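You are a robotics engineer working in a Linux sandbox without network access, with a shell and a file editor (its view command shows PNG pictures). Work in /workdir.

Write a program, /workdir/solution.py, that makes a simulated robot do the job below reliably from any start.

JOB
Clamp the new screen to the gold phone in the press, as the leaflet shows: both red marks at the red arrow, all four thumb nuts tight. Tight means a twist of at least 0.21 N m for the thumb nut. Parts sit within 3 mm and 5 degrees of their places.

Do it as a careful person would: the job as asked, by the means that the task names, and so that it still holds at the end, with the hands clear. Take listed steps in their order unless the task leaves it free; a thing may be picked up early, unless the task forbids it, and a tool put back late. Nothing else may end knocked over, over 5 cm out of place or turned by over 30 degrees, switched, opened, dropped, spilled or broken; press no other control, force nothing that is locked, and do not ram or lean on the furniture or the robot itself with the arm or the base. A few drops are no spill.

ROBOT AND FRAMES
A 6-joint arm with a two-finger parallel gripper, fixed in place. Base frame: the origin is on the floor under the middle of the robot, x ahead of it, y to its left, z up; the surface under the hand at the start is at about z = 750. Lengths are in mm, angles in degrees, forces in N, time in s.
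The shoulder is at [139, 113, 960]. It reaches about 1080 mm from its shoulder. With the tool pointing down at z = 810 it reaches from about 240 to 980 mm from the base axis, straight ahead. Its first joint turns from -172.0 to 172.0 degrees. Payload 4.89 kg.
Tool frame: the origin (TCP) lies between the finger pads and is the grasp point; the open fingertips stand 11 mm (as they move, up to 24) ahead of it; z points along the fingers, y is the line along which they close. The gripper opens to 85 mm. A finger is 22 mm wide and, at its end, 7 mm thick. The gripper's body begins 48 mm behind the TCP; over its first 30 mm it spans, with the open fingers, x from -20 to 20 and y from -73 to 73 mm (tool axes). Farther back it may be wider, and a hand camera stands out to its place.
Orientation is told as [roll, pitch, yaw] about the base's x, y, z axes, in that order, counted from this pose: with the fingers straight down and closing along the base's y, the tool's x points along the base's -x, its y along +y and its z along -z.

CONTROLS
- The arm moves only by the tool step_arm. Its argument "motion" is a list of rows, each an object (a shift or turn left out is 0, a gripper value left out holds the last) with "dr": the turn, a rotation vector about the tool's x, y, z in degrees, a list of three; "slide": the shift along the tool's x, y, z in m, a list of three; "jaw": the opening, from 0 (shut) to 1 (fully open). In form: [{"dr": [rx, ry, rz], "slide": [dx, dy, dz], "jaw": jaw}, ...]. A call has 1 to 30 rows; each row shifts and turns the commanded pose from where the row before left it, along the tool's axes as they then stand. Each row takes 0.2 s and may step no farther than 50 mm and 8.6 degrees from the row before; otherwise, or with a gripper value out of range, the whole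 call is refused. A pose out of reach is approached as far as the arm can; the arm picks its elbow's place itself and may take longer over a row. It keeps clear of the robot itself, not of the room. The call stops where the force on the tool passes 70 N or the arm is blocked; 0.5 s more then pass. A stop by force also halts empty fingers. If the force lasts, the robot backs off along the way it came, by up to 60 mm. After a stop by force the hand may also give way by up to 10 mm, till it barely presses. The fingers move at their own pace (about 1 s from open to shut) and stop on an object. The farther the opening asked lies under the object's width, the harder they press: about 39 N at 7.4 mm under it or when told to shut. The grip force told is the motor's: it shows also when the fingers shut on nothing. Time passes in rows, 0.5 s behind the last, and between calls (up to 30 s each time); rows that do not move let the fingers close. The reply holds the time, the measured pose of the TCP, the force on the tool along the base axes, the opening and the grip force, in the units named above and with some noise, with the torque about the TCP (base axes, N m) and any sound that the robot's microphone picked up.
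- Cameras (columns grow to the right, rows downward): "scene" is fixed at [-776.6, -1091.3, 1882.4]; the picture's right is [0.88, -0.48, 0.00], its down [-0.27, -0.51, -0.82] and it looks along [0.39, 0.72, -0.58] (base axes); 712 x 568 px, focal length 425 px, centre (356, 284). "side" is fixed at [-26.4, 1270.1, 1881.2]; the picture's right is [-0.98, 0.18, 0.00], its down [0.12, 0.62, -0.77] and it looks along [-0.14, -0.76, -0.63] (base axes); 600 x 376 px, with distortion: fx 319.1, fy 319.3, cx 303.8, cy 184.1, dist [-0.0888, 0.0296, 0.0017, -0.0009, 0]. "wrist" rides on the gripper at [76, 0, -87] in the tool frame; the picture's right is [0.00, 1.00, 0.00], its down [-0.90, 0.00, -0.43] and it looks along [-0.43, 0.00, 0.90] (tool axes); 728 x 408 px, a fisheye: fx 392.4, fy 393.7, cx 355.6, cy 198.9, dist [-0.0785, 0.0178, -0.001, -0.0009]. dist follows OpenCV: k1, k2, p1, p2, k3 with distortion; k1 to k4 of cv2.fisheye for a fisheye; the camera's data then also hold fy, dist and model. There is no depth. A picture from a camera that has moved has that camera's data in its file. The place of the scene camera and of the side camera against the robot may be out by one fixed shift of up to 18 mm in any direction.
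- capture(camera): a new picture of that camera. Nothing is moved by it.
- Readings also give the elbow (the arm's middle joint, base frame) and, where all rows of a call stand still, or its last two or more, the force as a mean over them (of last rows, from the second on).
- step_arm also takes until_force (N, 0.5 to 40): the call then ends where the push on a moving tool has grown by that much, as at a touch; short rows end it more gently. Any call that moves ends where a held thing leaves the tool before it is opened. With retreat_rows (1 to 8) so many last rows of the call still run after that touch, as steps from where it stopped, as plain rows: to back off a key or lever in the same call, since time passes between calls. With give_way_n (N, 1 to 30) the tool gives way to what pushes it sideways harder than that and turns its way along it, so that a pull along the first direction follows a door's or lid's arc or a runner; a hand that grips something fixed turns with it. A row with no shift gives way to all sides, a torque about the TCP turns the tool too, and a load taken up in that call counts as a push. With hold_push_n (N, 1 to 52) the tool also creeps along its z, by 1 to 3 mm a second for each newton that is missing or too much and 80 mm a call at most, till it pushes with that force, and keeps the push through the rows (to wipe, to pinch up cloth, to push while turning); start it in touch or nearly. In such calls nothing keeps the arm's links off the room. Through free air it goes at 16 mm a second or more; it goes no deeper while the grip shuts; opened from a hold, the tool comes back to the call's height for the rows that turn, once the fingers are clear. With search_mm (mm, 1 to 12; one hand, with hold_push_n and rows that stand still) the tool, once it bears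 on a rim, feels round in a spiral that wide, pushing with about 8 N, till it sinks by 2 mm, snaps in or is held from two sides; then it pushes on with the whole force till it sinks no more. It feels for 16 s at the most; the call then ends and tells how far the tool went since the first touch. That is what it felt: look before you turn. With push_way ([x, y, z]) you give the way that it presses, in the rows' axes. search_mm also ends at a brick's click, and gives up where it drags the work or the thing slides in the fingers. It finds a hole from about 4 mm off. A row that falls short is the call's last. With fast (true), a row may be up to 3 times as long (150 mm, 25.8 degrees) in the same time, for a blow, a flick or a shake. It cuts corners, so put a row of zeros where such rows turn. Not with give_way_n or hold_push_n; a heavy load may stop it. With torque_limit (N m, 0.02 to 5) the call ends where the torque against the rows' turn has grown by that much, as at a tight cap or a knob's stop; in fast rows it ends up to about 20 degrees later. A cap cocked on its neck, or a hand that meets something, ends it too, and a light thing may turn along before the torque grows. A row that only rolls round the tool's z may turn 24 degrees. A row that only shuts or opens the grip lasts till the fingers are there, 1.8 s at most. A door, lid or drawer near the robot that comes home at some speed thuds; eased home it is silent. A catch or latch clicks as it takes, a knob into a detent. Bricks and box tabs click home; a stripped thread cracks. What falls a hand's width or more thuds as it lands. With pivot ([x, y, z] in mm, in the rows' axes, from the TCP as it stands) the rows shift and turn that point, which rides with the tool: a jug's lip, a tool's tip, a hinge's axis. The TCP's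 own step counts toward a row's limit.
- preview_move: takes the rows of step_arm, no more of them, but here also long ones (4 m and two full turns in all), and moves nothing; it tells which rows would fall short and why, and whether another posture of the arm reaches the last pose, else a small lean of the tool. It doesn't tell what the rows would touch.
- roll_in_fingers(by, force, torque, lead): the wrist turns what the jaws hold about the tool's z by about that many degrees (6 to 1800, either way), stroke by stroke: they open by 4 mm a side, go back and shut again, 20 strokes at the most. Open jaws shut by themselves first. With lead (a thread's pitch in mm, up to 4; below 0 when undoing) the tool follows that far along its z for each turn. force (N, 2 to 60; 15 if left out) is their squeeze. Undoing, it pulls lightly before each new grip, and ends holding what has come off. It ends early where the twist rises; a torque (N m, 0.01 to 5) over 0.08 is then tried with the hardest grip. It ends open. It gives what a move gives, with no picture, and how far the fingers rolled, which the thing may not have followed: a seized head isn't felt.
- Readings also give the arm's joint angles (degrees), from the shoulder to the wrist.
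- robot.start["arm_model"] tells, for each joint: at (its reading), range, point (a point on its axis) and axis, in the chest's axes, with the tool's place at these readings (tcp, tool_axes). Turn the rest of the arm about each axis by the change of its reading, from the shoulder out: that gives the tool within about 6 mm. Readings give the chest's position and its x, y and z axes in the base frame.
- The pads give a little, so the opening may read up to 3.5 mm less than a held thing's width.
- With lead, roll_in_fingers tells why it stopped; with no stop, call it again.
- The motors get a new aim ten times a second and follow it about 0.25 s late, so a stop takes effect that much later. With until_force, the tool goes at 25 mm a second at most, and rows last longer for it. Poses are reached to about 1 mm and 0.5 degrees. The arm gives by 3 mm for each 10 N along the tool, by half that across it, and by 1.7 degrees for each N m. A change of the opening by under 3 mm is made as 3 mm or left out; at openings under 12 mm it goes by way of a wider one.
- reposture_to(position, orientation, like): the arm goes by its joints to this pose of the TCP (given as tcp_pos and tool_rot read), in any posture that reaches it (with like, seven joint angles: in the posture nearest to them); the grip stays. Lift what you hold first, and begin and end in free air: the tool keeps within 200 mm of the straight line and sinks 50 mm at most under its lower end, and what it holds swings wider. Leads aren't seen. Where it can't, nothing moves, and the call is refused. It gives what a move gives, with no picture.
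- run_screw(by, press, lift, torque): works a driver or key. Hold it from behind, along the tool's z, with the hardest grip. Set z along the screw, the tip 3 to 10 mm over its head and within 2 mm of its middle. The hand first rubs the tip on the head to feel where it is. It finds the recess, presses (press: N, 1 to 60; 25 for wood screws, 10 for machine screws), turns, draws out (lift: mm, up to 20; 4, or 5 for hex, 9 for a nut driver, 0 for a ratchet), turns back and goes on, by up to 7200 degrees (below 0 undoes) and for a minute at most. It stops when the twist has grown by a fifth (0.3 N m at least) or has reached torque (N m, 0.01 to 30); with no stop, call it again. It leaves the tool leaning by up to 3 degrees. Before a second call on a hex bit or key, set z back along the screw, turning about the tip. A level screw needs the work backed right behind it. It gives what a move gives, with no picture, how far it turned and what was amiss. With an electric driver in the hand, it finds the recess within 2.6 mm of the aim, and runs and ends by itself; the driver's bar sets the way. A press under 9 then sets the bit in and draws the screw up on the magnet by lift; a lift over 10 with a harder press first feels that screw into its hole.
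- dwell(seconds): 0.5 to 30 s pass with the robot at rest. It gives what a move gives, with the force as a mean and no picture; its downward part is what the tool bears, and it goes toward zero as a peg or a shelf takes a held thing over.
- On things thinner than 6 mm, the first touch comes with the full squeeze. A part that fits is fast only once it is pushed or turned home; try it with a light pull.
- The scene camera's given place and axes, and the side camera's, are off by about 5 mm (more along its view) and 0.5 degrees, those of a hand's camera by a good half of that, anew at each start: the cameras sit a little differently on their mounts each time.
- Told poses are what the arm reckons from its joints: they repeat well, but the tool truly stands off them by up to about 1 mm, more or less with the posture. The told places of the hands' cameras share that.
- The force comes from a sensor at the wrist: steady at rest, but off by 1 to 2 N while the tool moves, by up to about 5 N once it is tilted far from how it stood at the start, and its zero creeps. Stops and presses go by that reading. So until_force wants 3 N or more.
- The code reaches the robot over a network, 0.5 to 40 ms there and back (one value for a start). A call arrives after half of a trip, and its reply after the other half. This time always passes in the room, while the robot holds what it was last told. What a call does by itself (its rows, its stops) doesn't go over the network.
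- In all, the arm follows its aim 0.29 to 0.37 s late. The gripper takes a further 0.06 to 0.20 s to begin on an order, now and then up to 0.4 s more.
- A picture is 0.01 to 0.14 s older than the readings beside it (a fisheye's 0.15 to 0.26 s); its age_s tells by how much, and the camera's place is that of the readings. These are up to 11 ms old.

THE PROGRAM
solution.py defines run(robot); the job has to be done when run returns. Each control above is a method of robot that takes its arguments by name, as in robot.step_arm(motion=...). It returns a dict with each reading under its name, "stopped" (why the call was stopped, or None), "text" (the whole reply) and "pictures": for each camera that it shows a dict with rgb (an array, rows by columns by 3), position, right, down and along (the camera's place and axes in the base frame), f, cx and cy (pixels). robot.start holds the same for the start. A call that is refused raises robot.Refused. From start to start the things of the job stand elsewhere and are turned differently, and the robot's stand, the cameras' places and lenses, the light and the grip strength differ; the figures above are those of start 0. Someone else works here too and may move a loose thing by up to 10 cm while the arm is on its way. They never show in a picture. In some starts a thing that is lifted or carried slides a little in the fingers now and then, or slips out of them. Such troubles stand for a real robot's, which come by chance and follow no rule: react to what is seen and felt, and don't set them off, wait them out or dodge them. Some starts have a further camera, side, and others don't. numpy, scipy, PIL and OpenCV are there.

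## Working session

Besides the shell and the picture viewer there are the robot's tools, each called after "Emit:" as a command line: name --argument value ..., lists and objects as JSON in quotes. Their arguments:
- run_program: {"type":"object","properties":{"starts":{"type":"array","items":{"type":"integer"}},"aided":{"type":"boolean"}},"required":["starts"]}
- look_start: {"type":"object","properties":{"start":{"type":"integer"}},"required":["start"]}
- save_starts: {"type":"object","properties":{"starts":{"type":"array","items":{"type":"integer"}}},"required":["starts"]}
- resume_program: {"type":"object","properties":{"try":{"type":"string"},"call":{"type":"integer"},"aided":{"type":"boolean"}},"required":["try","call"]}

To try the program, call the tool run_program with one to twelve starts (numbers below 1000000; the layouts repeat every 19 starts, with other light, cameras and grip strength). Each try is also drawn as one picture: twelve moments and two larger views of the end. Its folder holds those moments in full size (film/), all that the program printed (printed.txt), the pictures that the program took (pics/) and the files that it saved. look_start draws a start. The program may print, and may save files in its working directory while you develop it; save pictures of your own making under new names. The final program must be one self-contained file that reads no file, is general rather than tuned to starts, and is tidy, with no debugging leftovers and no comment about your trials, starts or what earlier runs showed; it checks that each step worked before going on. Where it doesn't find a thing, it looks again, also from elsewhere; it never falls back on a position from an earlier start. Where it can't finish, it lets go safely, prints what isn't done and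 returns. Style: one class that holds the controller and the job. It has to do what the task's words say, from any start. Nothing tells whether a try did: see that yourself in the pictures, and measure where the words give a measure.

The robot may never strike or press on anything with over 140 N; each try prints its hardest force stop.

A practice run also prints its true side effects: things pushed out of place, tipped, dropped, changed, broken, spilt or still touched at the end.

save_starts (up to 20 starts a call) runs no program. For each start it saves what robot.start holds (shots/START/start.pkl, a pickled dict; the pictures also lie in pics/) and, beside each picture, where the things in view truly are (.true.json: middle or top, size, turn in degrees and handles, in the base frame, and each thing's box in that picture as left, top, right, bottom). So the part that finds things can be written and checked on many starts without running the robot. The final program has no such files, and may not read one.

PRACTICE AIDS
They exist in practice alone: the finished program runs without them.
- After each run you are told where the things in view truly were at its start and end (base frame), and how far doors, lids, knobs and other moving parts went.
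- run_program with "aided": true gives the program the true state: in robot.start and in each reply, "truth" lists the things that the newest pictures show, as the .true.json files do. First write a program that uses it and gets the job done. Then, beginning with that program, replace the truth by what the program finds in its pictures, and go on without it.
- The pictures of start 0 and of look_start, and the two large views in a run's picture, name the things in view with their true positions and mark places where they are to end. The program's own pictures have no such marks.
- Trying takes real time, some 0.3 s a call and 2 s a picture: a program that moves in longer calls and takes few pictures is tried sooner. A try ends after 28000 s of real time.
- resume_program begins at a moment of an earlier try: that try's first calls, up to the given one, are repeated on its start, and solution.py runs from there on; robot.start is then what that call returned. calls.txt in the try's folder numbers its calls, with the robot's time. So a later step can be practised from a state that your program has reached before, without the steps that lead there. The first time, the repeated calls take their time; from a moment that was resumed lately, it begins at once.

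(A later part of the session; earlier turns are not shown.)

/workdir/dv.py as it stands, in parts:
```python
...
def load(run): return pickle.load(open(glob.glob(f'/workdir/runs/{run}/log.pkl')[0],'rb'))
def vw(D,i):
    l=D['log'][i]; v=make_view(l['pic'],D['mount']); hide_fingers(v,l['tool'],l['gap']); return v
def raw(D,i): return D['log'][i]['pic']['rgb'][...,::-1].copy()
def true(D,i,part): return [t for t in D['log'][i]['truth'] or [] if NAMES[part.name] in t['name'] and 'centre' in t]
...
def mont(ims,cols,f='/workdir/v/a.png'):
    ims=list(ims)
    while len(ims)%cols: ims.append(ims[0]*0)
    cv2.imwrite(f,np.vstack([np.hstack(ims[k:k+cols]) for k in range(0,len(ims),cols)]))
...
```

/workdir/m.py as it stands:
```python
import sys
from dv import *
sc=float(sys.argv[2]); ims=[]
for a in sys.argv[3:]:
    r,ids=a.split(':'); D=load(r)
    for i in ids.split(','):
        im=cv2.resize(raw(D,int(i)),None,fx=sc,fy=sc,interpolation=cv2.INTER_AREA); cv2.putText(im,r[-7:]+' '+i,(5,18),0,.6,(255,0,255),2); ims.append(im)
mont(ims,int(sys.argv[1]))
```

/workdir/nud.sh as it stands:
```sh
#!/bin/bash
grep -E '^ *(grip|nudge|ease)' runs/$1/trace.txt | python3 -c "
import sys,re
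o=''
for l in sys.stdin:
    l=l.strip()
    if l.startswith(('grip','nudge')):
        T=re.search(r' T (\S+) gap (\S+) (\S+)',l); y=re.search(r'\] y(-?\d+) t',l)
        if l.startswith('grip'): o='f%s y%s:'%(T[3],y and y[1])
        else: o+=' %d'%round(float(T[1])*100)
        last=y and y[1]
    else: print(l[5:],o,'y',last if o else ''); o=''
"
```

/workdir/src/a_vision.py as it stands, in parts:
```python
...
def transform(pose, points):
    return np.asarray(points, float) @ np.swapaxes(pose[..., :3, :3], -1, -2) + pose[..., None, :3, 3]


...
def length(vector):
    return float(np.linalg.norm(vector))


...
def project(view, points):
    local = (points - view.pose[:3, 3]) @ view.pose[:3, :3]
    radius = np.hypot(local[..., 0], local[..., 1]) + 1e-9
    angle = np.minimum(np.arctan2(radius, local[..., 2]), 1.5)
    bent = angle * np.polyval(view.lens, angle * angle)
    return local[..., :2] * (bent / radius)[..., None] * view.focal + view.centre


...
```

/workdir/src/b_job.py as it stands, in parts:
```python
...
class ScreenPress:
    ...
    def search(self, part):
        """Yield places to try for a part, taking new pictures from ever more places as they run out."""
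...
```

```bash
cd /workdir; sed 's/  */ /g' runs/044_start47/trace.txt | grep -v refine | awk '/fit_flat \(screen/{p=1} p' | cut -c1-210 | head -50
```

```text
> fit_flat (screen) t=122
 > fetch (screen ()) t=122
 sightings (screen) -> ((P<114.1 466.7 766.5 y88.1 t0.0> view2)) 
 locate -> P<117.4 472.8 757.2 y88.2 t1.0> TRUE[[115.0, 466.0] z[766.0, 769.0] y88 t0] #26
 locate -> P<115.8 471.8 759.2 y88.2 t1.2> TRUE[[115.0, 466.0] z[766.0, 769.0] y88 t0] #27
 approach_flat -> (P<115.8 471.8 759.2 y88.2 t0.0> view26 T<115.8 471.8 778.4 y88.2 t0.0>) 
 feel (T<115.8 471.8 778.4 y88.2 t0.0>) -> True T<116.0 471.9 778.2 y88.3 t0.0> F[-0.1, -1.0, 0.8]
 check_grip -> True gap 54.4 f17 grip [ 3.72 0.38 12.76] [ 0.05 0.39 -0.21] at P<115.1 468.0 845.9 y88.1 t0.4> TRUE[[116.0, 466.0] z[846.0, 849.0] y88 t0] #28
 take -> True 
 > lay () t=150
 check_grip -> True gap 54.4 f17 grip [ 3.72 0.38 12.76] [ 0.05 0.39 -0.21] at P<233.3 575.4 855.2 y89.0 t0.2> TRUE[[234.0, 574.0] z[854.0, 858.0] y89 t0] #29
 track (press P<341.7 575.7 750.5 y89.3 t0.0> (view29)) -> P<342.2 575.5 751.1 y89.4 t0.3> TRUE[[342.0, 575.0] z[750.0, 811.0] y89 t0] #29
 follow_press -> True P<341.7 575.7 750.5 y89.3 t0.0>TRUE[[342.0, 575.0] z[750.0, 811.0] y89 t0]
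 > set_down (P<341.4 575.7 773.0 y89.3 t0.0>) t=153
 check_grip -> True gap 54.4 f17 grip [ 3.72 0.38 12.76] [ 0.05 0.39 -0.21] at P<341.1 576.0 786.3 y89.5 t0.1> TRUE[[342.0, 574.0] z[786.0, 789.0] y90 t0] #30
 push False T<341.6 579.6 796.0 y89.6 t0.4> gap 54.4 TRUE[[342.0, 574.0] z[783.0, 786.0] y90 t0]
 check_grip -> True gap 54.4 f17 grip [ 5.32 0.62 12.51] [ 0.13 -0.45 -0.13] at P<341.0 574.4 783.5 y89.5 t0.8> TRUE[[342.0, 574.0] z[783.0, 786.0] y90 t0] #31
 push False T<341.5 579.7 795.9 y89.1 t0.3> gap 54.4 TRUE[[342.0, 574.0] z[783.0, 786.0] y89 t0]
 check_grip -> True gap 54.4 f17 grip [ 5.32 0.62 12.51] [ 0.13 -0.45 -0.13] at P<340.8 574.3 783.4 y89.0 t0.2> TRUE[[342.0, 574.0] z[783.0, 786.0] y89 t0] #32
 push False T<344.4 580.8 795.6 y89.6 t0.7> gap 54.4 TRUE[[345.0, 575.0] z[782.0, 786.0] y90 t1]
 check_grip -> True gap 54.4 f17 grip [ 5.32 0.62 12.51] [ 0.13 -0.45 -0.13] at P<343.7 575.4 783.2 y89.5 t0.4> TRUE[[345.0, 575.0] z[782.0, 786.0] y90 t1] #33
 set_down (P<341.4 575.7 773.0 y89.3 t0.0>) -> False T<343.8 579.8 799.5 y89.6 t0.7> F[-0.8, -1.1, -0.7]TRUE[[344.0, 574.0] z[786.0, 790.0] y90 t1]
 check_grip -> True gap 54.4 f17 grip [ 5.32 0.62 12.51] [ 0.13 -0.45 -0.13] at P<232.3 577.2 855.2 y89.5 t0.2> TRUE[[233.0, 577.0] z[855.0, 858.0] y90 t0] #34
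 track (press P<341.7 575.7 750.5 y89.3 t0.0> (view34)) -> P<342.0 575.5 751.0 y89.4 t0.4> TRUE[[342.0, 575.0] z[750.0, 811.0] y89 t0] #34
 follow_press -> True P<341.7 575.7 750.5 y89.3 t0.0>TRUE[[342.0, 575.0] z[750.0, 811.0] y89 t0]
 > set_down (P<341.4 575.7 773.0 y89.3 t0.0>) t=173
 check_grip -> True gap 54.4 f18 grip [ 5.32 0.33 12.46] [ 0.14 -0.22 -0.12] at P<341.6 576.5 786.7 y89.5 t0.1> TRUE[[342.0, 576.0] z[786.0, 789.0] y90 t0] #35
 push False T<341.7 580.9 796.0 y89.6 t0.1> gap 54.4 TRUE[[342.0, 575.0] z[783.0, 786.0] y90 t0]
 check_grip -> True gap 54.4 f17 grip [ 5.32 0.33 12.46] [ 0.14 -0.22 -0.12] at P<341.4 575.5 783.5 y89.5 t0.1> TRUE[[342.0, 575.0] z[783.0, 786.0] y90 t0] #36
 push False T<340.1 580.9 796.0 y89.1 t0.1> gap 54.4 TRUE[[340.0, 575.0] z[783.0, 786.0] y89 t0]
 check_grip -> True gap 54.4 f18 grip [ 6.15 0.45 12.3 ] [ 0.15 -0.69 -0.09] at P<339.5 574.7 783.8 y89.0 t0.6> TRUE[[340.0, 575.0] z[783.0, 786.0] y89 t0] #37
 push False T<343.3 582.3 796.1 y89.6 t0.8> gap 54.4 TRUE[[344.0, 577.0] z[782.0, 787.0] y90 t1]
 check_grip -> True gap 54.4 f17 grip [ 6.15 0.45 12.3 ] [ 0.15 -0.69 -0.09] at P<342.8 575.9 784.0 y89.5 t0.1> TRUE[[344.0, 577.0] z[782.0, 787.0] y90 t1] #38
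 set_down (P<341.4 575.7 773.0 y89.3 t0.0>) -> False T<343.2 582.3 800.3 y89.6 t0.8> F[-0.4, -0.3, -0.2]TRUE[[343.0, 576.0] z[786.0, 791.0] y90 t1]
 check_grip -> True gap 54.4 f17 grip [ 6.15 0.45 12.3 ] [ 0.15 -0.69 -0.09] at P<233.0 577.8 855.0 y89.0 t0.3> TRUE[[234.0, 578.0] z[853.0, 858.0] y89 t1] #39
 track (press P<341.7 575.7 750.5 y89.3 t0.0> (view39)) -> P<342.3 575.4 750.6 y89.4 t0.3> TRUE[[342.0, 575.0] z[750.0, 811.0] y89 t0] #39
 follow_press -> True P<341.7 575.7 750.5 y89.3 t0.0>TRUE[[342.0, 575.0] z[750.0, 811.0] y89 t0]
 > set_down (P<341.4 575.7 773.0 y89.3 t0.0>) t=193
 check_grip -> True gap 54.4 f17 grip [ 4.76 0.39 12.49] [ 0.14 -0.33 -0.16] at P<341.4 577.5 786.6 y89.5 t0.5> TRUE[[342.0, 577.0] z[785.0, 790.0] y90 t1] #40
 check_grip -> True gap 54.4 f17 grip [ 5.04 0.51 12.43] [ 0.15 -0.35 -0.17] at P<341.5 576.0 786.6 y89.5 t0.3> TRUE[[342.0, 575.0] z[786.0, 789.0] y90 t0] #41
 push False T<341.4 580.3 795.7 y89.2 t0.2> gap 54.4 TRUE[[342.0, 575.0] z[783.0, 786.0] y89 t0]
 check_grip -> True gap 54.4 f17 grip [ 5.04 0.51 12.43] [ 0.15 -0.35 -0.17] at P<340.9 575.3 783.3 y89.0 t0.3> TRUE[[342.0, 575.0] z[783.0, 786.0] y89 t0] #42
 push False T<341.7 580.4 796.1 y89.7 t0.5> gap 54.4 TRUE[[342.0, 575.0] z[783.0, 786.0] y90 t0]
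 check_grip -> True gap 54.4 f17 grip [ 5.04 0.51 12.43] [ 0.15 -0.35 -0.17] at P<341.2 575.3 783.9 y89.5 t0.2> TRUE[[342.0, 575.0] z[783.0, 786.0] y90 t0] #43
 push False T<342.5 581.1 796.1 y89.7 t0.7> gap 54.4 TRUE[[343.0, 575.0] z[783.0, 787.0] y90 t1]
 check_grip -> True gap 54.4 f17 grip [ 5.04 0.51 12.43] [ 0.15 -0.35 -0.17] at P<342.0 576.1 783.8 y89.5 t0.5> TRUE[[343.0, 575.0] z[783.0, 787.0] y90 t1] #44
 set_down (P<341.4 575.7 773.0 y89.3 t0.0>) -> False T<342.5 580.9 800.2 y89.7 t0.7> F[-0.4, -0.9, -0.5]TRUE[[343.0, 575.0] z[787.0, 791.0] y90 t1]
 > put_aside () t=211
 feel (T<116.4 476.9 765.6 y88.4 t0.4>) -> False T<116.1 477.6 778.4 y88.1 t0.4> F[-0.2, -0.4, 1.6]TRUE[[116.0, 472.0] z[766.0, 769.0] y88 t0]
 feel (T<116.4 476.9 765.6 y88.4 t0.4>) -> False T<116.1 477.6 778.3 y88.2 t0.4> F[0.2, -0.8, 1.8]TRUE[[116.0, 472.0] z[766.0, 769.0] y88 t0]
```

```bash
cd /workdir; sed 's/  */ /g' runs/044_start38/trace.txt | tail -42 | cut -c1-230
```

```text
 check_grip -> True gap 26.9 f18 grip [ 0.67 0. 29.81] [0. 0.2 0. ] at P<628.8 -180.5 835.5 y-177.7 t0.5> TRUE[[629.0, -181.0] z[834.0, 850.0] y-117 t0] #113
 . refine pressure plate sup 0.74 seen 0.58 sc 0.49 P<605.9 -148.3 783.9 y7.9 t0.2>
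 track (pressure plate P<606.6 -148.3 784.1 y8.0 t0.0> (view113)) -> P<605.9 -148.3 783.9 y7.9 t0.2> TRUE[[605.0, -148.0] z[783.0, 811.0] y8 t0] #113
 follow_press -> True P<606.0 -148.0 751.0 y7.9 t0.0>TRUE[[605.0, -148.0] z[750.0, 811.0] y8 t0]
 . refine stud sup 1.00 seen 1.00 sc 0.97 P<682.9 -178.4 812.0 y0.0 t0.0>
 find_stud (2) -> None 
 > set_down (P<682.9 -178.4 809.7 y-177.8 t0.0>) t=799
 . refine thumb nut sup 0.41 seen 0.74 sc 0.36 P<683.4 -178.9 819.1 y-177.8 t0.2>
 check_grip -> True gap 26.9 f18 grip [ 0.67 0. 29.81] [0. 0.2 0. ] at P<683.3 -178.7 819.2 y-177.8 t0.3> TRUE[[683.0, -179.0] z[818.0, 833.0] y-117 t1] #114
 push False T<682.5 -178.1 839.9 y-177.8 t0.1> gap 27.3 TRUE[[679.0, -178.0] z[810.0, 827.0] y-100 t5]
 set_down (P<682.9 -178.4 809.7 y-177.8 t0.0>) -> True T<682.5 -178.1 839.9 y-177.8 t0.1> F[-0.6, -0.2, 0.8]TRUE[[679.0, -178.0] z[810.0, 827.0] y-100 t5]
 thread (2) -> True 
 . refine pressure plate sup 0.71 seen 0.76 sc 0.60 P<605.8 -148.6 784.1 y7.9 t0.2>
 track (pressure plate P<606.6 -148.3 784.1 y8.0 t0.0> (view116)) -> P<605.8 -148.6 784.1 y7.9 t0.2> TRUE[[605.0, -148.0] z[783.0, 811.0] y8 t0] #116
 follow_press -> True P<606.0 -148.0 751.0 y7.9 t0.0>TRUE[[605.0, -148.0] z[750.0, 811.0] y8 t0]
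 . refine thumb nut sup 0.69 seen 1.00 sc 0.81 P<679.1 -178.4 812.2 y0.0 t0.0>
 ring_on (thumb nut 2) -> P<679.1 -178.4 812.2 y0.0 t0.0> 
> run_down (2 P<679.1 -178.4 812.2 y0.0 t0.0>) t=811
 feel (T<679.1 -178.4 840.8 y61.9 t0.0>) -> True T<679.3 -178.3 840.8 y62.2 t0.2> F[-0.4, 0.5, 0.4]
WATCH t=823.0 yellow1 ([790.0, 802.0], 0) rows 1 ['jaw']
WATCH t=823.0 yellow0 ([790.0, 802.0], 0) rows 1 ['jaw']
WATCH t=825.3 blue p ([783.0, 812.0], 0) rows 8 ['dr']
WATCH t=825.3 yellow1 ([789.0, 801.0], 0) rows 8 ['dr']
WATCH t=825.3 yellow0 ([789.0, 801.0], 0) rows 8 ['dr']
 stroke T<679.0 -178.1 840.4 y-118.0 t0.1> F [-0.3, 0.5, -0.2] T 0.01 gap 26.0 18.1 TRUE[[678.0, -179.0] z[809.0, 831.0] y85 t10] 
WATCH t=826.6 blue p ([783.0, 811.0], 0) rows 1 ['jaw']
 stroke T<679.5 -178.3 840.6 y-118.3 t0.1> F [-0.5, -0.2, 0.2] T 0.0 gap 22.5 0.1 TRUE[[671.0, -97.0] z[802.0, 817.0] y91 t0] 
 stroke T<679.3 -178.7 839.1 y-117.8 t0.3> F [-0.3, 0.3, 0.5] T 0.02 gap 22.5 0.0 TRUE[[671.0, -97.0] z[802.0, 817.0] y91 t0] 
 stroke T<679.3 -178.8 839.0 y-117.8 t0.1> F [-0.6, 0.2, 0.2] T -0.02 gap 22.5 0.0 TRUE[[671.0, -97.0] z[802.0, 817.0] y91 t0] 
 stroke T<679.5 -178.6 838.2 y-118.0 t0.1> F [0.6, 0.6, 0.5] T 0.01 gap 22.5 0.1 TRUE[[671.0, -97.0] z[802.0, 817.0] y91 t0] 
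 stroke T<679.1 -178.4 837.6 y-118.4 t0.3> F [-0.6, 0.5, 0.2] T -0.01 gap 21.6 0.0 TRUE[[671.0, -97.0] z[802.0, 817.0] y91 t0] 
 stroke T<679.2 -178.1 836.8 y-117.9 t0.1> F [-1.1, 0.4, 0.5] T -0.01 gap 21.6 0.0 TRUE[[671.0, -97.0] z[802.0, 817.0] y91 t0] 
 stroke T<679.2 -178.0 836.8 y-118.3 t0.2> F [0.0, 0.7, -0.4] T 0.01 gap 21.6 0.2 TRUE[[671.0, -97.0] z[802.0, 817.0] y91 t0] 
 stroke T<679.3 -179.1 835.8 y-117.9 t0.2> F [-0.2, 0.1, 0.2] T 0.01 gap 21.6 0.0 TRUE[[671.0, -97.0] z[802.0, 817.0] y91 t0] 
 stroke T<678.3 -177.9 835.2 y-118.1 t0.1> F [-0.2, 0.4, -0.9] T 0.01 gap 21.6 0.0 TRUE[[671.0, -97.0] z[802.0, 817.0] y91 t0] 
 stroke T<679.4 -178.8 834.3 y-118.1 t0.1> F [-0.4, -0.2, -0.5] T 0.01 gap 21.6 0.1 TRUE[[671.0, -97.0] z[802.0, 817.0] y91 t0] 
 spin (P<679.1 -178.4 812.2 y0.0 t0.0> 11) -> True 
 . refine pressure plate sup 0.82 seen 0.74 sc 0.62 P<605.8 -148.4 784.0 y7.9 t0.2>
 track (pressure plate P<606.6 -148.3 784.1 y8.0 t0.0> (view118)) -> P<605.8 -148.4 784.0 y7.9 t0.2> TRUE[[605.0, -148.0] z[783.0, 811.0] y8 t0] #118
 follow_press -> True P<606.0 -148.0 751.0 y7.9 t0.0>TRUE[[605.0, -148.0] z[750.0, 811.0] y8 t0]
 . refine thumb nut sup 0.11 seen 1.00 sc 0.04 P<681.0 -178.4 829.0 y0.0 t0.0>
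 ring_on (thumb nut 2) -> None 
```

```bash
cd /workdir; sed -i 's/y=re.search/o=o or "g%s f%s:"%(T[2],T[3]); y=re.search/' nud.sh; for s in 39 41; do echo == $s; ./nud.sh 044_start$s | cut -c1-260; done
```

```text
== 39
== 41Traceback (most recent call last):
  File "<string>", line 7, in <module>
    T=re.search(r' T (\S+) gap (\S+) (\S+)',l); o=o or g%s
                                                       ^
NameError: name 'g' is not defined
Traceback (most recent call last):
  File "<string>", line 7, in <module>
    T=re.search(r' T (\S+) gap (\S+) (\S+)',l); o=o or g%s
                                                       ^
NameError: name 'g' is not defined
```

```bash
cd /workdir; cat > nud.py <<'E'
import sys,re
o=''
for l in open(f'/workdir/runs/{sys.argv[1]}/trace.txt'):
    l=l.strip()
    if l.startswith('nudge'):
        T=re.search(r' T (\S+) gap (\S+) (\S+)',l); y=re.search(r'\] y(-?\d+) t',l)
        o=o or 'g%s f%s y%s:'%(T[2],T[3],y and y[1]); o+=' %d'%round(float(T[1])*100); last=y and y[1]
    elif l.startswith('ease'): print(l[5:],o,'y',last if o else ''); o=''
E
for s in 39 41; do echo == $s; python nud.py 044_start$s | cut -c1-260; done
```

```text
== 39
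(0 0.12 90 22) -> (0.02 0) g26.0 f18.7 y165: 6 7 3 2 5 4 6 5 4 6 5 6 3 6 5 5 3 4 y 80
(1 0.12 90 22) -> (0.04 0) g26.0 f19.0 y-75: 4 5 6 3 7 7 6 4 3 3 5 7 6 3 5 5 7 3 y -160
(2 0.12 90 22) -> (0.03 0) g26.0 f19.7 y23: 5 7 7 4 6 7 4 3 5 7 5 3 5 7 7 3 7 6 y -62
(3 0.12 90 22) -> (0.04 0) g26.0 f19.0 y-155: 4 8 5 6 6 6 5 6 6 4 7 6 3 2 5 4 6 7 y 119
(0 0.12 90 22) -> (0.03 0) g26.0 f19.2 y75: 7 7 6 7 4 8 4 7 5 6 6 4 2 7 4 4 5 6 y -10
(1 0.12 90 22) -> (0.03 0) g26.0 f19.1 y-164: 6 7 7 5 4 6 5 4 3 6 6 6 5 3 8 3 3 7 y 111
(2 0.12 90 22) -> (0.04 0) g26.0 f19.2 y-66: 7 5 6 6 6 6 4 5 6 7 3 6 5 7 7 6 4 6 y -151
(3 0.12 90 22) -> (0.03 0) g26.0 f18.9 y114: 5 7 4 4 3 4 5 3 3 4 3 4 4 6 7 2 5 5 y 29
(0 0.12 90 22) -> (0.19 0) g26.0 f18.6 y-15: 6 4 4 4 5 3 6 5 6 24 y -60
(1 0.12 90 22) -> (0.27 0) g26.0 f19.2 y107: 31 y 107
(2 0.12 90 22) -> (0.13 0) g26.0 f19.1 y-156: 12 15 y -161
(3 0.12 90 22) -> (0.21 0) g26.0 f19.5 y25: 5 8 12 16 26 y 5
(0 0.34 180 21) -> (0.35 2.50) g26.0 f18.1 y-60: 21 39 y -60
(1 0.34 180 21) -> (0.37 15.00) g26.0 f18.5 y106: 26 22 26 33 29 38 42 y 93
(2 0.34 180 21) -> (0.37 12.50) g26.5 f18.4 y-161: 2 13 23 26 26 32 36 40 y -177
(3 0.34 180 21) -> (0.34 15.00) g28.0 f19.6 y5: 17 17 13 8 2 22 27 31 35 39 y -3
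(0 0.34 180 21) -> (0.43 2.50) g26.0 f17.9 y-60: 22 47 y -60
(1 0.34 180 21) -> (0.35 2.50) g27.6 f18.9 y93: 11 7 1 34 38 y 91
(2 0.34 180 21) -> (0.34 22.50) g28.0 f19.5 y-177: 21 18 14 11 3 16 37 35 31 33 31 30 26 y -178
(3 0.34 180 21) -> (0.34 10.00) g27.6 f19.5 y-4: 25 24 22 20 16 15 8 -2 40 y -4
(0 0.34 180 20) -> (0.46 2.50) g26.0 f18.3 y-60: 24 47 y -60
(1 0.34 180 20) -> (0.29 15.00) g27.6 f19.1 y91: 15 11 5 15 34 32 32 31 27 27 20 y 88
(2 0.34 180 20) -> (0.31 20.00) g28.0 f20.0 y-178: 20 15 13 11 1 25 36 35 32 31 33 30 27 y -180
(3 0.34 180 20) -> (0.34 30.00) g27.6 f20.4 y-4: 26 24 24 23 18 16 13 8 0 34 34 37 31 29 33 27 y -6
(0 0.34 180 0) -> (0.39 2.50) g26.0 f20.1 y-60: 22 43 y -60
(1 0.34 180 0) -> (0.42 2.50) g28.0 f19.4 y88: 20 13 11 5 11 44 y 86
(2 0.34 180 0) -> (0.38 7.50) g28.0 f20.3 y-180: 21 19 9 6 7 -1 32 42 y 179
(3 0.34 180 0) -> (0.33 12.50) g27.6 f20.2 y-6: 28 25 21 18 13 11 7 2 13 37 22 y -7
(0 0.34 180 0) -> (0.42 2.50) g26.0 f19.6 y-60: 24 47 y -60
(1 0.34 180 0) -> (0.39 5.00) g28.0 f19.8 y86: 18 14 11 8 2 36 42 y 84
(2 0.34 180 0) -> (0.45 12.50) g28.0 f19.5 y178: 25 17 19 15 15 12 7 -1 46 y 178
(3 0.34 180 0) -> (0.37 20.00) g27.6 f19.6 y-8: 26 29 25 23 21 22 17 14 8 0 24 40 y -8
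(0 0.34 180 0) -> (0.37 2.50) g26.0 f19.3 y-60: 22 39 y -60
(1 0.34 180 0) -> (0.34 5.00) g28.0 f19.9 y84: 22 17 13 9 4 -1 38 y 84
(2 0.34 180 0) -> (0.36 12.50) g28.0 f20.1 y178: 27 18 19 17 12 7 4 22 40 y 178
(3 0.34 180 0) -> (0.36 20.00) g27.6 f20.1 y-8: 27 24 26 25 21 17 14 11 3 -2 19 38 y -9
== 41
(0 0.12 90 22) -> (0.04 0) g26.1 f18.4 y-18: 4 3 2 3 4 4 4 2 3 3 4 3 2 2 3 3 2 3 y -103
(1 0.12 90 22) -> (0.04 0) g26.1 f18.2 y-166: 3 2 3 3 4 3 4 3 3 3 3 3 1 1 4 3 2 5 y 109
(2 0.12 90 22) -> (0.03 0) g27.9 f15.9 y-3: 3 3 3 2 3 3 3 3 3 2 3 4 4 4 3 1 3 2 y -88
(3 0.12 90 22) -> (0.01 0) g26.1 f18.2 y66: -1 0 1 -1 -1 -1 -2 0 0 1 -1 0 -1 0 -1 0 -2 0 y -19
(0 0.12 90 22) -> (0.04 0) g26.1 f17.9 y-107: 3 2 3 3 3 3 3 3 3 3 3 3 2 0 3 4 2 4 y 168
(1 0.12 90 22) -> (0.03 0) g26.1 f18.4 y105: 4 3 3 2 4 3 5 3 3 4 2 3 3 3 3 3 3 3 y 20
(2 0.12 90 22) -> (0.04 0) g27.9 f15.6 y-93: 2 3 2 2 2 3 1 4 4 4 2 1 2 2 2 3 2 2 y -178
(3 0.12 90 22) -> (0 0) g25.5 f18.2 y-25: 0 1 -1 0 -2 -1 0 0 -2 0 0 1 -1 -2 -1 -1 0 0 y -110
(0 0.12 90 22) -> (0.25 0) g26.1 f18.8 y163: 2 3 3 2 2 3 1 2 3 3 23 y 113
(1 0.12 90 22) -> (0.33 0) g26.1 f16.0 y17: 32 y 17
(2 0.12 90 22) -> (0.14 0) g27.9 f16.5 y177: 2 2 3 2 2 3 3 2 4 8 12 y 128
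(3 0.12 90 22) -> (0.01 0) g26.1 f18.7 y-115: -1 0 -1 0 0 0 -2 -1 0 -1 -1 1 -1 -1 0 0 0 0 y 160
(3 0.12 90 22) -> (0 0) g26.1 f16.6 y155: -2 -3 -1 -2 -1 -1 -2 -2 -1 -1 -1 -1 -2 0 -1 0 0 -2 y 70
(3 0.12 90 22) -> (0.01 0) g26.1 f18.6 y64: -1 -1 -1 -2 0 -2 -1 -1 -2 -1 0 0 -1 -2 -1 0 -3 -1 y -21
(3 0.12 90 22) -> (0 0) g26.1 f18.6 y-26: 0 0 0 -1 -2 -2 0 -1 -1 -1 0 -1 -1 -1 -3 -1 -1 -2 y -111
(3 0.12 90 22) -> (0.01 0) g26.1 f18.5 y-115: -2 -3 -1 -2 -2 -1 -1 0 -2 -2 -1 0 -2 -1 -1 -1 -2 -1 y 160
(3 0.12 90 22) -> (0.01 0) g25.5 f16.8 y155: -2 -3 -1 -3 -2 -1 -1 -1 -3 0 -2 -2 -2 -2 -3 -3 -2 -1 y 70
(3 0.12 90 22) -> (0.02 0) g26.1 f16.5 y66: -1 -1 -1 -2 -2 -1 -1 -3 -2 0 -2 -2 -1 -2 -3 -1 0 -2 y -19
(3 0.12 90 22) -> (0.02 0) g26.1 f18.6 y-26: 0 -1 -2 -3 -2 -1 -2 -2 -2 -3 -2 -4 -4 -3 -3 -3 -3 -2 y -111
(3 0.12 90 22) -> (0.02 0) g26.1 f18.8 y-115: -2 -3 -1 -3 -3 -1 -1 -3 -1 -4 -2 -2 -2 -2 -3 -2 -2 -3 y 160
(3 0.12 90 22) -> (0.02 0) g26.1 f18.9 y155: -2 -2 -2 -3 -2 -3 -2 -1 -3 -1 -2 -2 -2 -2 -3 -3 -2 -1 y 70
(3 0.12 90 22) -> (0 0) g26.1 f18.4 y64: -2 -3 -1 -2 -3 -2 -2 -2 -4 -2 -2 -3 -3 -1 -3 -2 -4 -4 y -21
(3 0.12 90 22) -> (0 0) g26.1 f18.5 y-26: -2 -2 -2 -3 -3 -3 -2 -4 -4 -3 -3 -4 -3 -2 -2 -3 -3 -3 y -111
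(0 0.34 180 21) -> (0.32 10.00) g26.4 f15.1 y113: -4 15 27 29 25 18 y 113
(1 0.34 180 21) -> (0.33 17.50) g26.1 f15.1 y16: 24 28 31 26 28 24 25 16 y 9
(2 0.34 180 21) -> (0.33 45.00) g27.3 f16.3 y123: 15 19 18 23 21 20 19 15 13 12 10 7 -1 -1 10 24 28 28 30 28 26 14 y 110
(3 0.34 180 21) -> (0.01 0) g26.1 f16.1 y-115: -2 -3 -1 -3 -2 -4 -2 -3 -2 -4 -3 -4 -3 -4 -3 -4 -3 -4 -4 -3 -4 -2 -5 -3 -4 -4 -3 -3 -3 -3 -4 -5 -4 -2 -3 -4 y 69
(0 0.34 180 21) -> (0.33 5.00) g26.4 f14.6 y113: -4 8 30 26 21 y 113
(1 0.34 180 21) -> (0.33 10.00) g26.7 f15.0 y9: -1 -3 31 24 27 25 22 y 5
(2 0.34 180 21) -> (0.31 10.00) g26.4 f14.7 y110: -4 19 27 28 26 18 y 108
(3 0.34 180 21) -> (0.02 0) g26.1 f18.1 y64: -2 -5 -4 -4 -4 -4 -4 -3 -3 -4 -4 -2 -4 -4 -4 -3 -3 -3 -3 -3 -4 -3 -4 -4 -3 -4 -3 -3 -3 -5 -4 -4 -4 -5 -3 -4 y -110
(0 0.34 180 20) -> (0.31 15.00) g26.4 f20.7 y113: -8 13 27 28 26 24 23 15 y 113
(1 0.34 180 20) -> (0.29 17.50) g27.3 f23.0 y5: 4 -10 20 26 27 26 23 21 21 11 y 5
(2 0.34 180 20) -> (0.30 12.50) g26.7 f20.4 y108: -3 7 27 25 24 22 21 19 y 107
(3 0.34 180 20) -> (0 0) g26.1 f16.4 y-115: -3 -4 -5 -4 -5 -3 -2 -5 -4 -3 -5 -4 -5 -4 -2 -3 -5 -4 -4 -4 -4 -4 -4 -5 -4 -4 -5 -5 -3 -4 -4 -5 -6 -4 -3 -5 y 70
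(0 0.34 180 0) -> (0.51 2.50) g26.4 f28.0 y113: -8 22 48 y 113
(1 0.34 180 0) -> (0.35 2.50) g27.3 f28.0 y5: 4 -9 21 32 y 4
(2 0.34 180 0) -> (0.37 2.50) g26.7 f27.6 y107: -4 13 34 y 107
(3 0.34 180 0) -> (0.02 0) g26.1 f27.8 y64: -4 -3 -4 -5 -3 -4 -4 -4 -6 -4 -5 -5 -6 -4 -4 -5 -4 -4 -5 -4 -4 -6 -5 -4 -4 -5 -3 -3 -4 -4 -4 -5 -3 -5 -3 -4 y -111
(0 0.34 180 0) -> (0.54 2.50) g26.4 f27.8 y113: -9 25 50 y 113
(1 0.34 180 0) -> (0.38 0) g27.3 f27.9 y4: 5 -2 9 35 y 1
(2 0.34 180 0) -> (0.39 0) g26.7 f27.9 y107: -3 1 35 y 105
(3 0.34 180 0) -> (0 0) g26.1 f27.9 y-116: -4 -3 -3 -4 -4 -3 -3 -4 -4 -4 -4 -3 -5 -3 -5 -4 -3 -3 -3 -4 -4 -4 -5 -4 -5 -4 -4 -3 -4 -3 -3 -4 -4 -3 -3 -5 y 69
(0 0.34 180 0) -> (0.49 2.50) g26.4 f28.2 y113: -8 24 46 y 113
(1 0.34 180 0) -> (0.38 0) g27.6 f28.0 y1: 7 1 -9 35 y 1
(2 0.34 180 0) -> (0.35 0) g27.3 f27.9 y105: 1 -10 32 y 105
(3 0.34 180 0) -> (0.02 0) g26.1 f28.1 y64: -4 -2 -2 -3 -4 -4 -4 -5 -4 -4 -4 -4 -4 -4 -5 -4 -5 -3 -4 -4 -4 -5 -5 -4 -4 -4 -5 -4 -5 -3 -4 -3 -5 -3 -4 -2 y -111
```

```bash
cd /workdir; sed 's/  */ /g' runs/044_start41/trace.txt | grep -v -E "refine|track|follow_press|WATCH" | awk '/fit_ring \(thumb nut 3/{p=1} p' | cut -c1-200 | head -48; sed 's/  */ /g' runs/044_start41/trace.txt | grep -E "ring_on \(thumb nut 3|nudge.*\[\[(736|737).0, -30[0-9]" | cut -c1-170 | awk 'NR%25==1' | head -20
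```

```text
> fit_ring (thumb nut 3) t=945
 > fetch (thumb nut ()) t=945
 sightings (thumb nut) -> () 
 sightings (thumb nut) -> ((P<739.7 -431.5 752.5 y0.0 t0.0> view123)) 
 > approach_ring (thumb nut P<739.7 -431.5 752.5 y0.0 t0.0> view123) t=991
 ring_grasp -> T<739.7 -431.5 782.0 y-60.0 t0.0> 
 locate -> P<739.6 -431.1 752.6 y-0.1 t7.6> #126
 locate -> P<742.9 -431.5 745.8 y-0.6 t7.7> #127
 approach_ring -> (P<742.9 -431.5 745.8 y0.0 t0.0> view126 T<742.9 -431.5 775.3 y-60.0 t0.0>) 
 feel (T<742.9 -431.5 775.3 y-60.0 t0.0>) -> True T<743.3 -431.6 775.0 y-60.0 t0.1> F[-0.1, 0.1, -0.1]
 check_grip -> True gap 27.6 f16 grip [-1.09 0.45 29.88] [ 0. 0.12 -0. ] at P<744.2 -432.2 827.3 y-60.0 t0.3> TRUE[[743.0, -431.0] z[832.0, 847.0] y-144 t180] #128
 take -> True 
 > thread (3) t=1010
 check_grip -> True gap 27.6 f16 grip [-1.09 0.45 29.88] [ 0. 0.12 -0. ] at P<641.6 -332.0 833.9 y-27.7 t0.2> TRUE[[640.0, -332.0] z[839.0, 854.0] y-111 t180] #129
 find_stud (3) -> None 
 > set_down (P<592.2 -305.9 808.2 y-27.8 t0.0>) t=1015
 check_grip -> True gap 27.6 f16 grip [-1.09 0.45 29.88] [ 0. 0.12 -0. ] at P<592.4 -306.4 817.7 y-27.7 t0.2> TRUE[[591.0, -306.0] z[822.0, 838.0] y-111 t180] #130
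 push True T<591.4 -305.8 833.4 y-28.1 t0.4> gap 27.6 TRUE[[591.0, -306.0] z[808.0, 824.0] y-112 t180]
 set_down (P<592.2 -305.9 808.2 y-27.8 t0.0>) -> True T<591.4 -305.8 833.4 y-28.1 t0.4> F[0.8, -1.0, -0.6]TRUE[[591.0, -306.0] z[808.0, 824.0] y-112 t180]
 thread (3) -> True 
 ring_on (thumb nut 3) -> P<592.2 -305.6 797.7 y0.0 t0.0> 
> run_down (3 P<592.2 -305.6 797.7 y0.0 t0.0>) t=1027
 feel (T<592.2 -305.6 826.3 y47.5 t0.0>) -> True T<591.8 -305.9 826.3 y47.4 t0.1> F[0.1, -0.5, -0.2]
 stroke T<591.9 -305.7 826.3 y-132.4 t0.1> F [0.0, -0.4, -0.3] T -0.01 gap 26.1 16.2 TRUE[[592.0, -306.0] z[801.0, 817.0] y70 t180] 
 stroke T<592.0 -305.6 825.6 y-132.3 t0.2> F [-0.2, -0.1, -0.5] T 0.0 gap 26.1 16.2 TRUE[[592.0, -306.0] z[801.0, 817.0] y-110 t179] 
 stroke T<591.9 -305.5 824.9 y-132.4 t0.1> F [-0.3, -0.6, -0.4] T -0.01 gap 26.1 18.7 TRUE[[592.0, -305.0] z[801.0, 817.0] y70 t180] 
 stroke T<592.2 -305.8 823.8 y-132.4 t0.3> F [0.3, 0.1, -0.2] T -0.01 gap 26.1 18.7 TRUE[[592.0, -306.0] z[801.0, 816.0] y-110 t180] 
 stroke T<592.2 -305.7 824.3 y-132.6 t0.2> F [0.1, -2.3, -0.6] T -0.01 gap 26.1 16.9 TRUE[[592.0, -305.0] z[801.0, 817.0] y70 t179] 
 stroke T<591.9 -305.2 822.8 y-132.6 t0.1> F [0.0, -0.3, -0.5] T -0.01 gap 25.5 18.7 TRUE[[592.0, -305.0] z[801.0, 817.0] y-110 t179] 
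 stroke T<592.1 -305.5 822.0 y-132.5 t0.1> F [-0.1, -0.2, -0.8] T -0.01 gap 25.5 18.1 TRUE[[592.0, -305.0] z[801.0, 817.0] y70 t180] 
 stroke T<592.2 -305.5 822.2 y-132.5 t0.1> F [-0.2, -0.4, -0.3] T -0.01 gap 25.5 18.7 TRUE[[592.0, -306.0] z[801.0, 817.0] y-110 t179] 
 stroke T<592.4 -305.8 821.4 y-132.6 t0.4> F [-0.2, -0.5, -0.6] T -0.01 gap 25.5 17.8 TRUE[[593.0, -306.0] z[801.0, 817.0] y70 t180] 
 stroke T<592.3 -305.4 820.7 y-132.5 t0.0> F [0.0, -0.2, -0.6] T -0.01 gap 26.1 18.5 TRUE[[592.0, -305.0] z[801.0, 817.0] y-108 t179] 
 stroke T<592.1 -305.5 820.1 y-132.4 t0.2> F [0.9, 0.1, -0.4] T -0.01 gap 26.1 18.3 TRUE[[591.0, -306.0] z[801.0, 817.0] y71 t180] 
 spin (P<592.2 -305.6 797.7 y0.0 t0.0> 11) -> True 
 ring_on (thumb nut 3) -> P<591.7 -306.1 797.8 y0.0 t0.0> 
run_down (3 P<592.2 -305.6 797.7 y0.0 t0.0>) -> None 
> tighten () t=1127
 ring_on (thumb nut 0) -> P<735.7 -303.6 802.1 y0.0 t0.0> 
 feel (T<735.7 -303.6 830.7 y55.4 t0.0>) -> True T<735.8 -304.2 829.8 y55.2 t0.1> F[0.0, -0.5, -0.2]
 nudge T<735.4 -304.0 830.0 y50.4 t0.1> F [-0.1, -0.3, -0.3] T 0.04 gap 26.1 18.4 TRUE[[736.0, -303.0] z[802.0, 817.0] y-18 t0] 
 nudge T<735.3 -303.9 830.0 y45.1 t0.1> F [-0.5, 0.0, -0.3] T 0.03 gap 26.1 18.0 TRUE[[736.0, -303.0] z[802.0, 817.0] y-23 t0] 
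 nudge T<735.3 -303.9 829.9 y40.2 t0.1> F [-5.4, 0.7, 0.4] T 0.02 gap 26.1 18.0 TRUE[[736.0, -303.0] z[802.0, 817.0] y-28 t0] 
 nudge T<735.3 -303.8 829.9 y35.4 t0.1> F [-2.2, 1.7, 0.5] T 0.03 gap 26.1 18.2 TRUE[[736.0, -303.0] z[802.0, 817.0] y-33 t0] 
 nudge T<735.1 -303.6 829.9 y30.2 t0.1> F [-2.6, 2.0, 0.5] T 0.04 gap 26.1 18.3 TRUE[[736.0, -303.0] z[802.0, 817.0] y-38 t0] 
 nudge T<735.1 -303.5 829.9 y25.3 t0.2> F [-4.9, 1.1, 0.6] T 0.04 gap 26.1 17.9 TRUE[[736.0, -303.0] z[802.0, 817.0] y-43 t0] 
 nudge T<735.1 -303.4 829.8 y20.2 t0.2> F [-2.1, 2.0, 0.6] T 0.04 gap 26.1 18.3 TRUE[[736.0, -303.0] z[802.0, 817.0] y-48 t0] 
 nudge T<735.1 -303.4 829.8 y15.3 t0.2> F [-2.2, 2.2, 0.2] T 0.02 gap 26.1 18.4 TRUE[[736.0, -303.0] z[802.0, 817.0] y-53 t0] 
 ring_on (thumb nut 3) -> P<592.2 -305.6 797.7 y0.0 t0.0> 
 nudge T<735.8 -303.1 831.1 y30.6 t0.2> F [-0.4, -0.7, -0.1] T 0.03 gap 26.1 17.3 TRUE[[736.0, -303.0] z[802.0, 817.0] y-127 t0] 
 nudge T<736.1 -303.3 830.4 y0.8 t0.1> F [-0.2, -0.7, 0.3] T 0.23 gap 26.1 18.9 TRUE[[736.0, -303.0] z[801.0, 816.0] y113 t0] 
 ring_on (thumb nut 3) -> P<593.1 -306.1 797.5 y0.0 t0.0> 
```

```bash
cd /workdir; sed 's/  */ /g' runs/044_start47/trace.txt | awk '/fit_flat \(screen/{p=1} p' | cut -c1-150 | head -10; python m.py 2 0.9 044_start47:26,27
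```

```text
> fit_flat (screen) t=122
 > fetch (screen ()) t=122
 sightings (screen) -> ((P<114.1 466.7 766.5 y88.1 t0.0> view2)) 
 . refine screen sup 0.80 seen 0.87 sc 0.65 P<117.4 472.8 757.2 y88.2 t1.0>
 . refine screen sup 0.80 seen 0.87 sc 0.66 P<116.7 472.4 758.9 y87.6 t2.6>
 locate -> P<117.4 472.8 757.2 y88.2 t1.0> TRUE[[115.0, 466.0] z[766.0, 769.0] y88 t0] #26
 . refine screen sup 0.67 seen 0.93 sc 0.56 P<115.8 471.8 759.2 y88.2 t1.2>
 . refine screen sup 0.71 seen 0.94 sc 0.68 P<114.9 470.5 763.0 y87.8 t2.7>
 locate -> P<115.8 471.8 759.2 y88.2 t1.2> TRUE[[115.0, 466.0] z[766.0, 769.0] y88 t0] #27
 approach_flat -> (P<115.8 471.8 759.2 y88.2 t0.0> view26 T<115.8 471.8 778.4 y88.2 t0.0>) 
```

View /workdir/v/a.png

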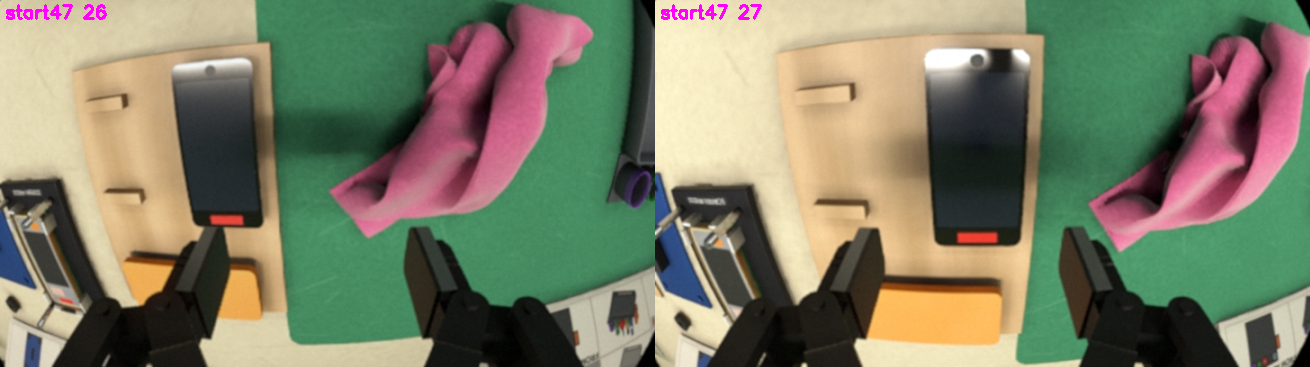

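```bash
cd /workdir; cat > crop.py <<'E'
# crop.py cols half scale part run:ids ... : crops around the true place of a part nearest to the tool
import sys
from dv import *
cols,h,sc=int(sys.argv[1]),int(sys.argv[2]),float(sys.argv[3]); part=globals()[sys.argv[4]]; ims=[]
for a in sys.argv[5:]:
    r,ids=a.split(':'); D=load(r)
    for i in map(int,ids.split(',')):
        L=D['log'][i]; v=vw(D,i); aim=transform(L['tool'],[(30,0,0)])[0]
        t=min(true(D,i,part),key=lambda t:length(np.subtract(t['centre'],aim)[:2]))
        u=project(v,np.array(t['centre'])); im=cv2.getRectSubPix(raw(D,i),(2*h,2*h),tuple(map(float,u)))
        im=cv2.resize(((im/255.)**.7*255).astype(np.uint8),None,fx=sc,fy=sc,interpolation=cv2.INTER_CUBIC); cv2.putText(im,f"{i} t{t['tilt']}",(3,14),0,.5,(255,0,255),1); ims.append(im)
mont(ims,cols)
E
sed 's/  */ /g' runs/044_start41/trace.txt | grep -E "locate|approach_ring" | tail -32 | head -20 | cut -c1-150;  sed 's/  */ /g' runs/044_start41/trace.txt | grep -B3 -E "#12[67]$" | cut -c1-150; python crop.py 6 50 2.2 NUT 044_start41:126,127,128,131,132,133; ./ev.sh 044_start41 "fit_ring \(thumb"
```

```text
 > approach_ring (buffer P<540.9 -329.1 752.5 y0.0 t0.0> view1) t=390
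 locate -> P<541.9 -328.6 752.5 y0.1 t5.8> TRUE[[542.0, -329.0] z[750.0, 762.0] y-95 t0] #74
 locate -> P<543.2 -329.0 748.8 y0.0 t1.2> TRUE[[542.0, -329.0] z[750.0, 762.0] y-95 t0] #75
 approach_ring -> (P<543.2 -329.0 748.8 y0.0 t0.0> view74 T<543.2 -329.0 778.9 y-0.0 t0.0>) 
 > approach_ring (thumb nut P<338.4 -597.9 752.5 y0.0 t0.0> view10) t=433
 locate -> P<337.4 -598.6 752.4 y-0.2 t0.8> TRUE[[338.0, -599.0] z[750.0, 765.0] y-118 t0] #81
 locate -> P<338.6 -599.9 748.9 y-0.1 t1.4> TRUE[[338.0, -599.0] z[750.0, 765.0] y-118 t0] #82
 approach_ring -> (P<338.6 -599.9 748.9 y0.0 t0.0> view81 T<338.6 -599.9 778.5 y-80.0 t0.0>) 
 > approach_ring (thumb nut P<452.0 -553.2 752.5 y0.0 t0.0> view9) t=580
 locate -> P<450.7 -554.2 752.4 y-0.0 t2.5> TRUE[[452.0, -555.0] z[750.0, 765.0] y-90 t0] #90
 locate -> P<452.3 -555.5 748.7 y-0.3 t0.2> TRUE[[452.0, -555.0] z[750.0, 765.0] y-90 t0] #91
 approach_ring -> (P<452.3 -555.5 748.7 y0.0 t0.0> view90 T<452.3 -555.5 778.3 y-70.0 t0.0>) 
 > approach_ring (thumb nut P<680.9 -658.0 752.5 y0.0 t0.0> view9) t=732
 locate -> P<680.9 -657.3 752.5 y0.0 t0.1> TRUE[[679.0, -654.0] z[756.0, 771.0] y0 t0] #99
 locate -> P<679.7 -655.7 754.7 y0.1 t0.5> TRUE[[679.0, -654.0] z[756.0, 771.0] y0 t0] #100
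 approach_ring -> (P<679.7 -655.7 754.7 y0.0 t0.0> view99 T<679.7 -649.6 783.5 y-90.0 t15.0>) 
 > approach_ring (thumb nut P<625.9 -490.4 749.3 y-176.6 t0.0> view102) t=762
 locate -> P<626.4 -489.8 749.3 y-0.1 t2.4> TRUE[[625.0, -489.0] z[750.0, 765.0] y45 t0] #103
 locate -> P<626.3 -490.0 749.0 y-0.3 t1.3> TRUE[[625.0, -489.0] z[750.0, 765.0] y45 t0] #104
 approach_ring -> (P<626.3 -490.0 749.0 y0.0 t0.0> view103 T<626.3 -490.0 778.6 y-56.6 t0.0>) 
 > approach_ring (thumb nut P<739.7 -431.5 752.5 y0.0 t0.0> view123) t=991
 ring_grasp -> T<739.7 -431.5 782.0 y-60.0 t0.0> 
 . refine thumb nut sup 0.85 seen 1.00 sc 0.97 P<739.6 -431.1 752.6 y-0.1 t7.6>
 locate -> P<739.6 -431.1 752.6 y-0.1 t7.6> #126
 . refine thumb nut sup 0.86 seen 1.00 sc 0.97 P<742.9 -431.5 745.8 y-0.6 t7.7>
 locate -> P<742.9 -431.5 745.8 y-0.6 t7.7> #127

fit_ring (thumb nut 0) t=426: s4 take down 
fit_ring (thumb nut 1) t=571: s3 take search down 
fit_ring (thumb nut 2) t=725: s2 take aside MOVE!T<626.3 -489.9 857.7 y-56.2>stopped in row 3: the held thing left the tool; TAKE! appr0 #106 
  fallen None  #108 s1 take down 
fit_ring (thumb nut 3) t=945: s0 s1 take down 
tighten  t=1127
Traceback (most recent call last):
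  File "/workdir/crop.py", line 9, in <module>
    t=min(true(D,i,part),key=lambda t:length(np.subtract(t['centre'],aim)[:2]))
ValueError: min() iterable argument is empty
```

View /workdir/v/a.png

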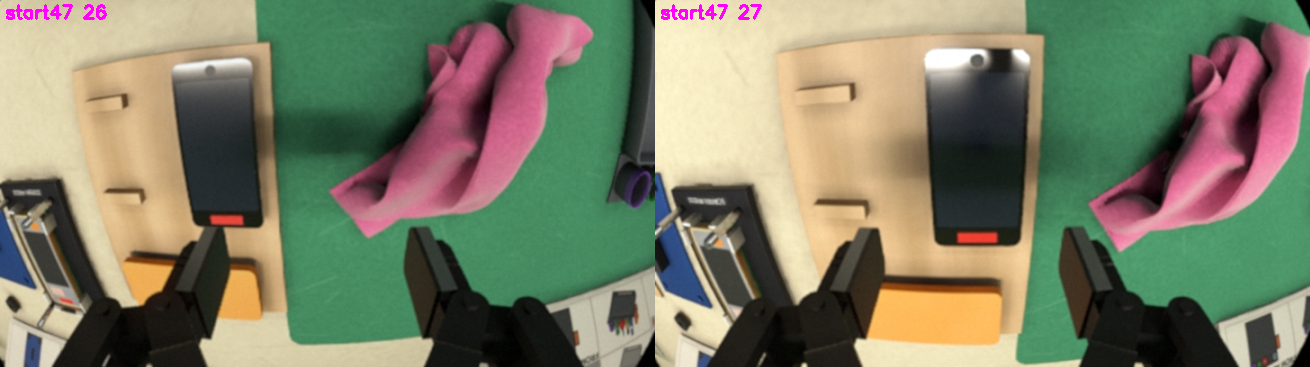

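```bash
cd /workdir; cat > crop.py <<'E'
# crop.py cols half scale run:id:x,y,z ... 
import sys
from dv import *
cols,h,sc=int(sys.argv[1]),int(sys.argv[2]),float(sys.argv[3]); ims=[]; C={}
for a in sys.argv[4:]:
    r,ids,p=a.split(':'); D=C.setdefault(r,None) or load(r); C[r]=D
    for i in map(int,ids.split(',')):
        v=vw(D,i); u=project(v,np.array(eval(p),float)); im=cv2.getRectSubPix(raw(D,i),(2*h,2*h),tuple(map(float,u)))
        im=cv2.resize(((im/255.)**.7*255).astype(np.uint8),None,fx=sc,fy=sc,interpolation=cv2.INTER_CUBIC); cv2.putText(im,f"{r[-2:]} {i}",(3,14),0,.5,(255,0,255),1); ims.append(im)
mont(ims,cols)
E
python crop.py 6 50 2.2 044_start41:126,127:743,-431,757 044_start41:128:743,-431,840 044_start41:131,132:592,-306,809 044_start41:103,104:625,-489,757 044_start41:99,100:679,-654,763  044_start41:90,91:452,-555,757 044_start41:92:452,-555,835; sed 's/  */ /g' runs/044_start41/trace.txt | awk '/fit_ring \(thumb nut 2/{p=1} p' | grep -v -E "refine|WATCH" | head -22 | cut -c1-220
```

```text
> fit_ring (thumb nut 2) t=725
 > fetch (thumb nut ()) t=725
 sightings (thumb nut) -> ((P<680.9 -658.0 752.5 y0.0 t0.0> view9) (P<722.2 -584.6 752.5 y0.0 t0.0> view10)) 
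 > approach_ring (thumb nut P<680.9 -658.0 752.5 y0.0 t0.0> view9) t=732
 ring_grasp -> T<680.9 -651.9 781.2 y-90.0 t15.0> 
 locate -> P<680.9 -657.3 752.5 y0.0 t0.1> TRUE[[679.0, -654.0] z[756.0, 771.0] y0 t0] #99
 locate -> P<679.7 -655.7 754.7 y0.1 t0.5> TRUE[[679.0, -654.0] z[756.0, 771.0] y0 t0] #100
 approach_ring -> (P<679.7 -655.7 754.7 y0.0 t0.0> view99 T<679.7 -649.6 783.5 y-90.0 t15.0>) 
 feel (T<679.7 -649.6 783.5 y-90.0 t15.0>) -> True T<679.5 -649.8 783.3 y-90.2 t15.2> F[0.9, 0.4, -0.2]
 check_grip -> True gap 27.9 f17 grip [ 0.44 0.24 29.31] [-0. 14.24 -0. ] at P<679.7 -636.7 829.1 y-90.2 t1.0> TRUE[[680.0, -634.0] z[830.0, 845.0] y0 t0] #101
 take -> True 
 > put_aside () t=750
 feel (T<621.8 -486.3 774.1 y-45.0 t14.2>) -> False T<622.2 -486.5 777.1 y-44.9 t14.2> F[0.9, 0.3, 0.2]TRUE[[625.0, -489.0] z[750.0, 765.0] y45 t0]
 put_aside () -> (P<625.9 -490.4 749.3 y-176.6 t0.0> view102) 
 > fetch (thumb nut ((P<625.9 -490.4 749.3 y-176.6 t0.0> view102))) t=760
 > approach_ring (thumb nut P<625.9 -490.4 749.3 y-176.6 t0.0> view102) t=762
 ring_grasp -> T<625.9 -490.4 778.8 y-56.6 t0.0> 
 locate -> P<626.4 -489.8 749.3 y-0.1 t2.4> TRUE[[625.0, -489.0] z[750.0, 765.0] y45 t0] #103
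 locate -> P<626.3 -490.0 749.0 y-0.3 t1.3> TRUE[[625.0, -489.0] z[750.0, 765.0] y45 t0] #104
 approach_ring -> (P<626.3 -490.0 749.0 y0.0 t0.0> view103 T<626.3 -490.0 778.6 y-56.6 t0.0>) 
 feel (T<626.3 -490.0 778.6 y-56.6 t0.0>) -> True T<626.7 -489.9 779.0 y-56.7 t0.1> F[0.4, -0.5, 0.4]
 move (T<626.4 -489.8 857.5 y-56.4 t0.1> 25) -> False T<626.3 -489.9 857.7 y-56.2 t0.1>stopped in row 3: the held thing left the tool; the commanded pose is now the measured one
```

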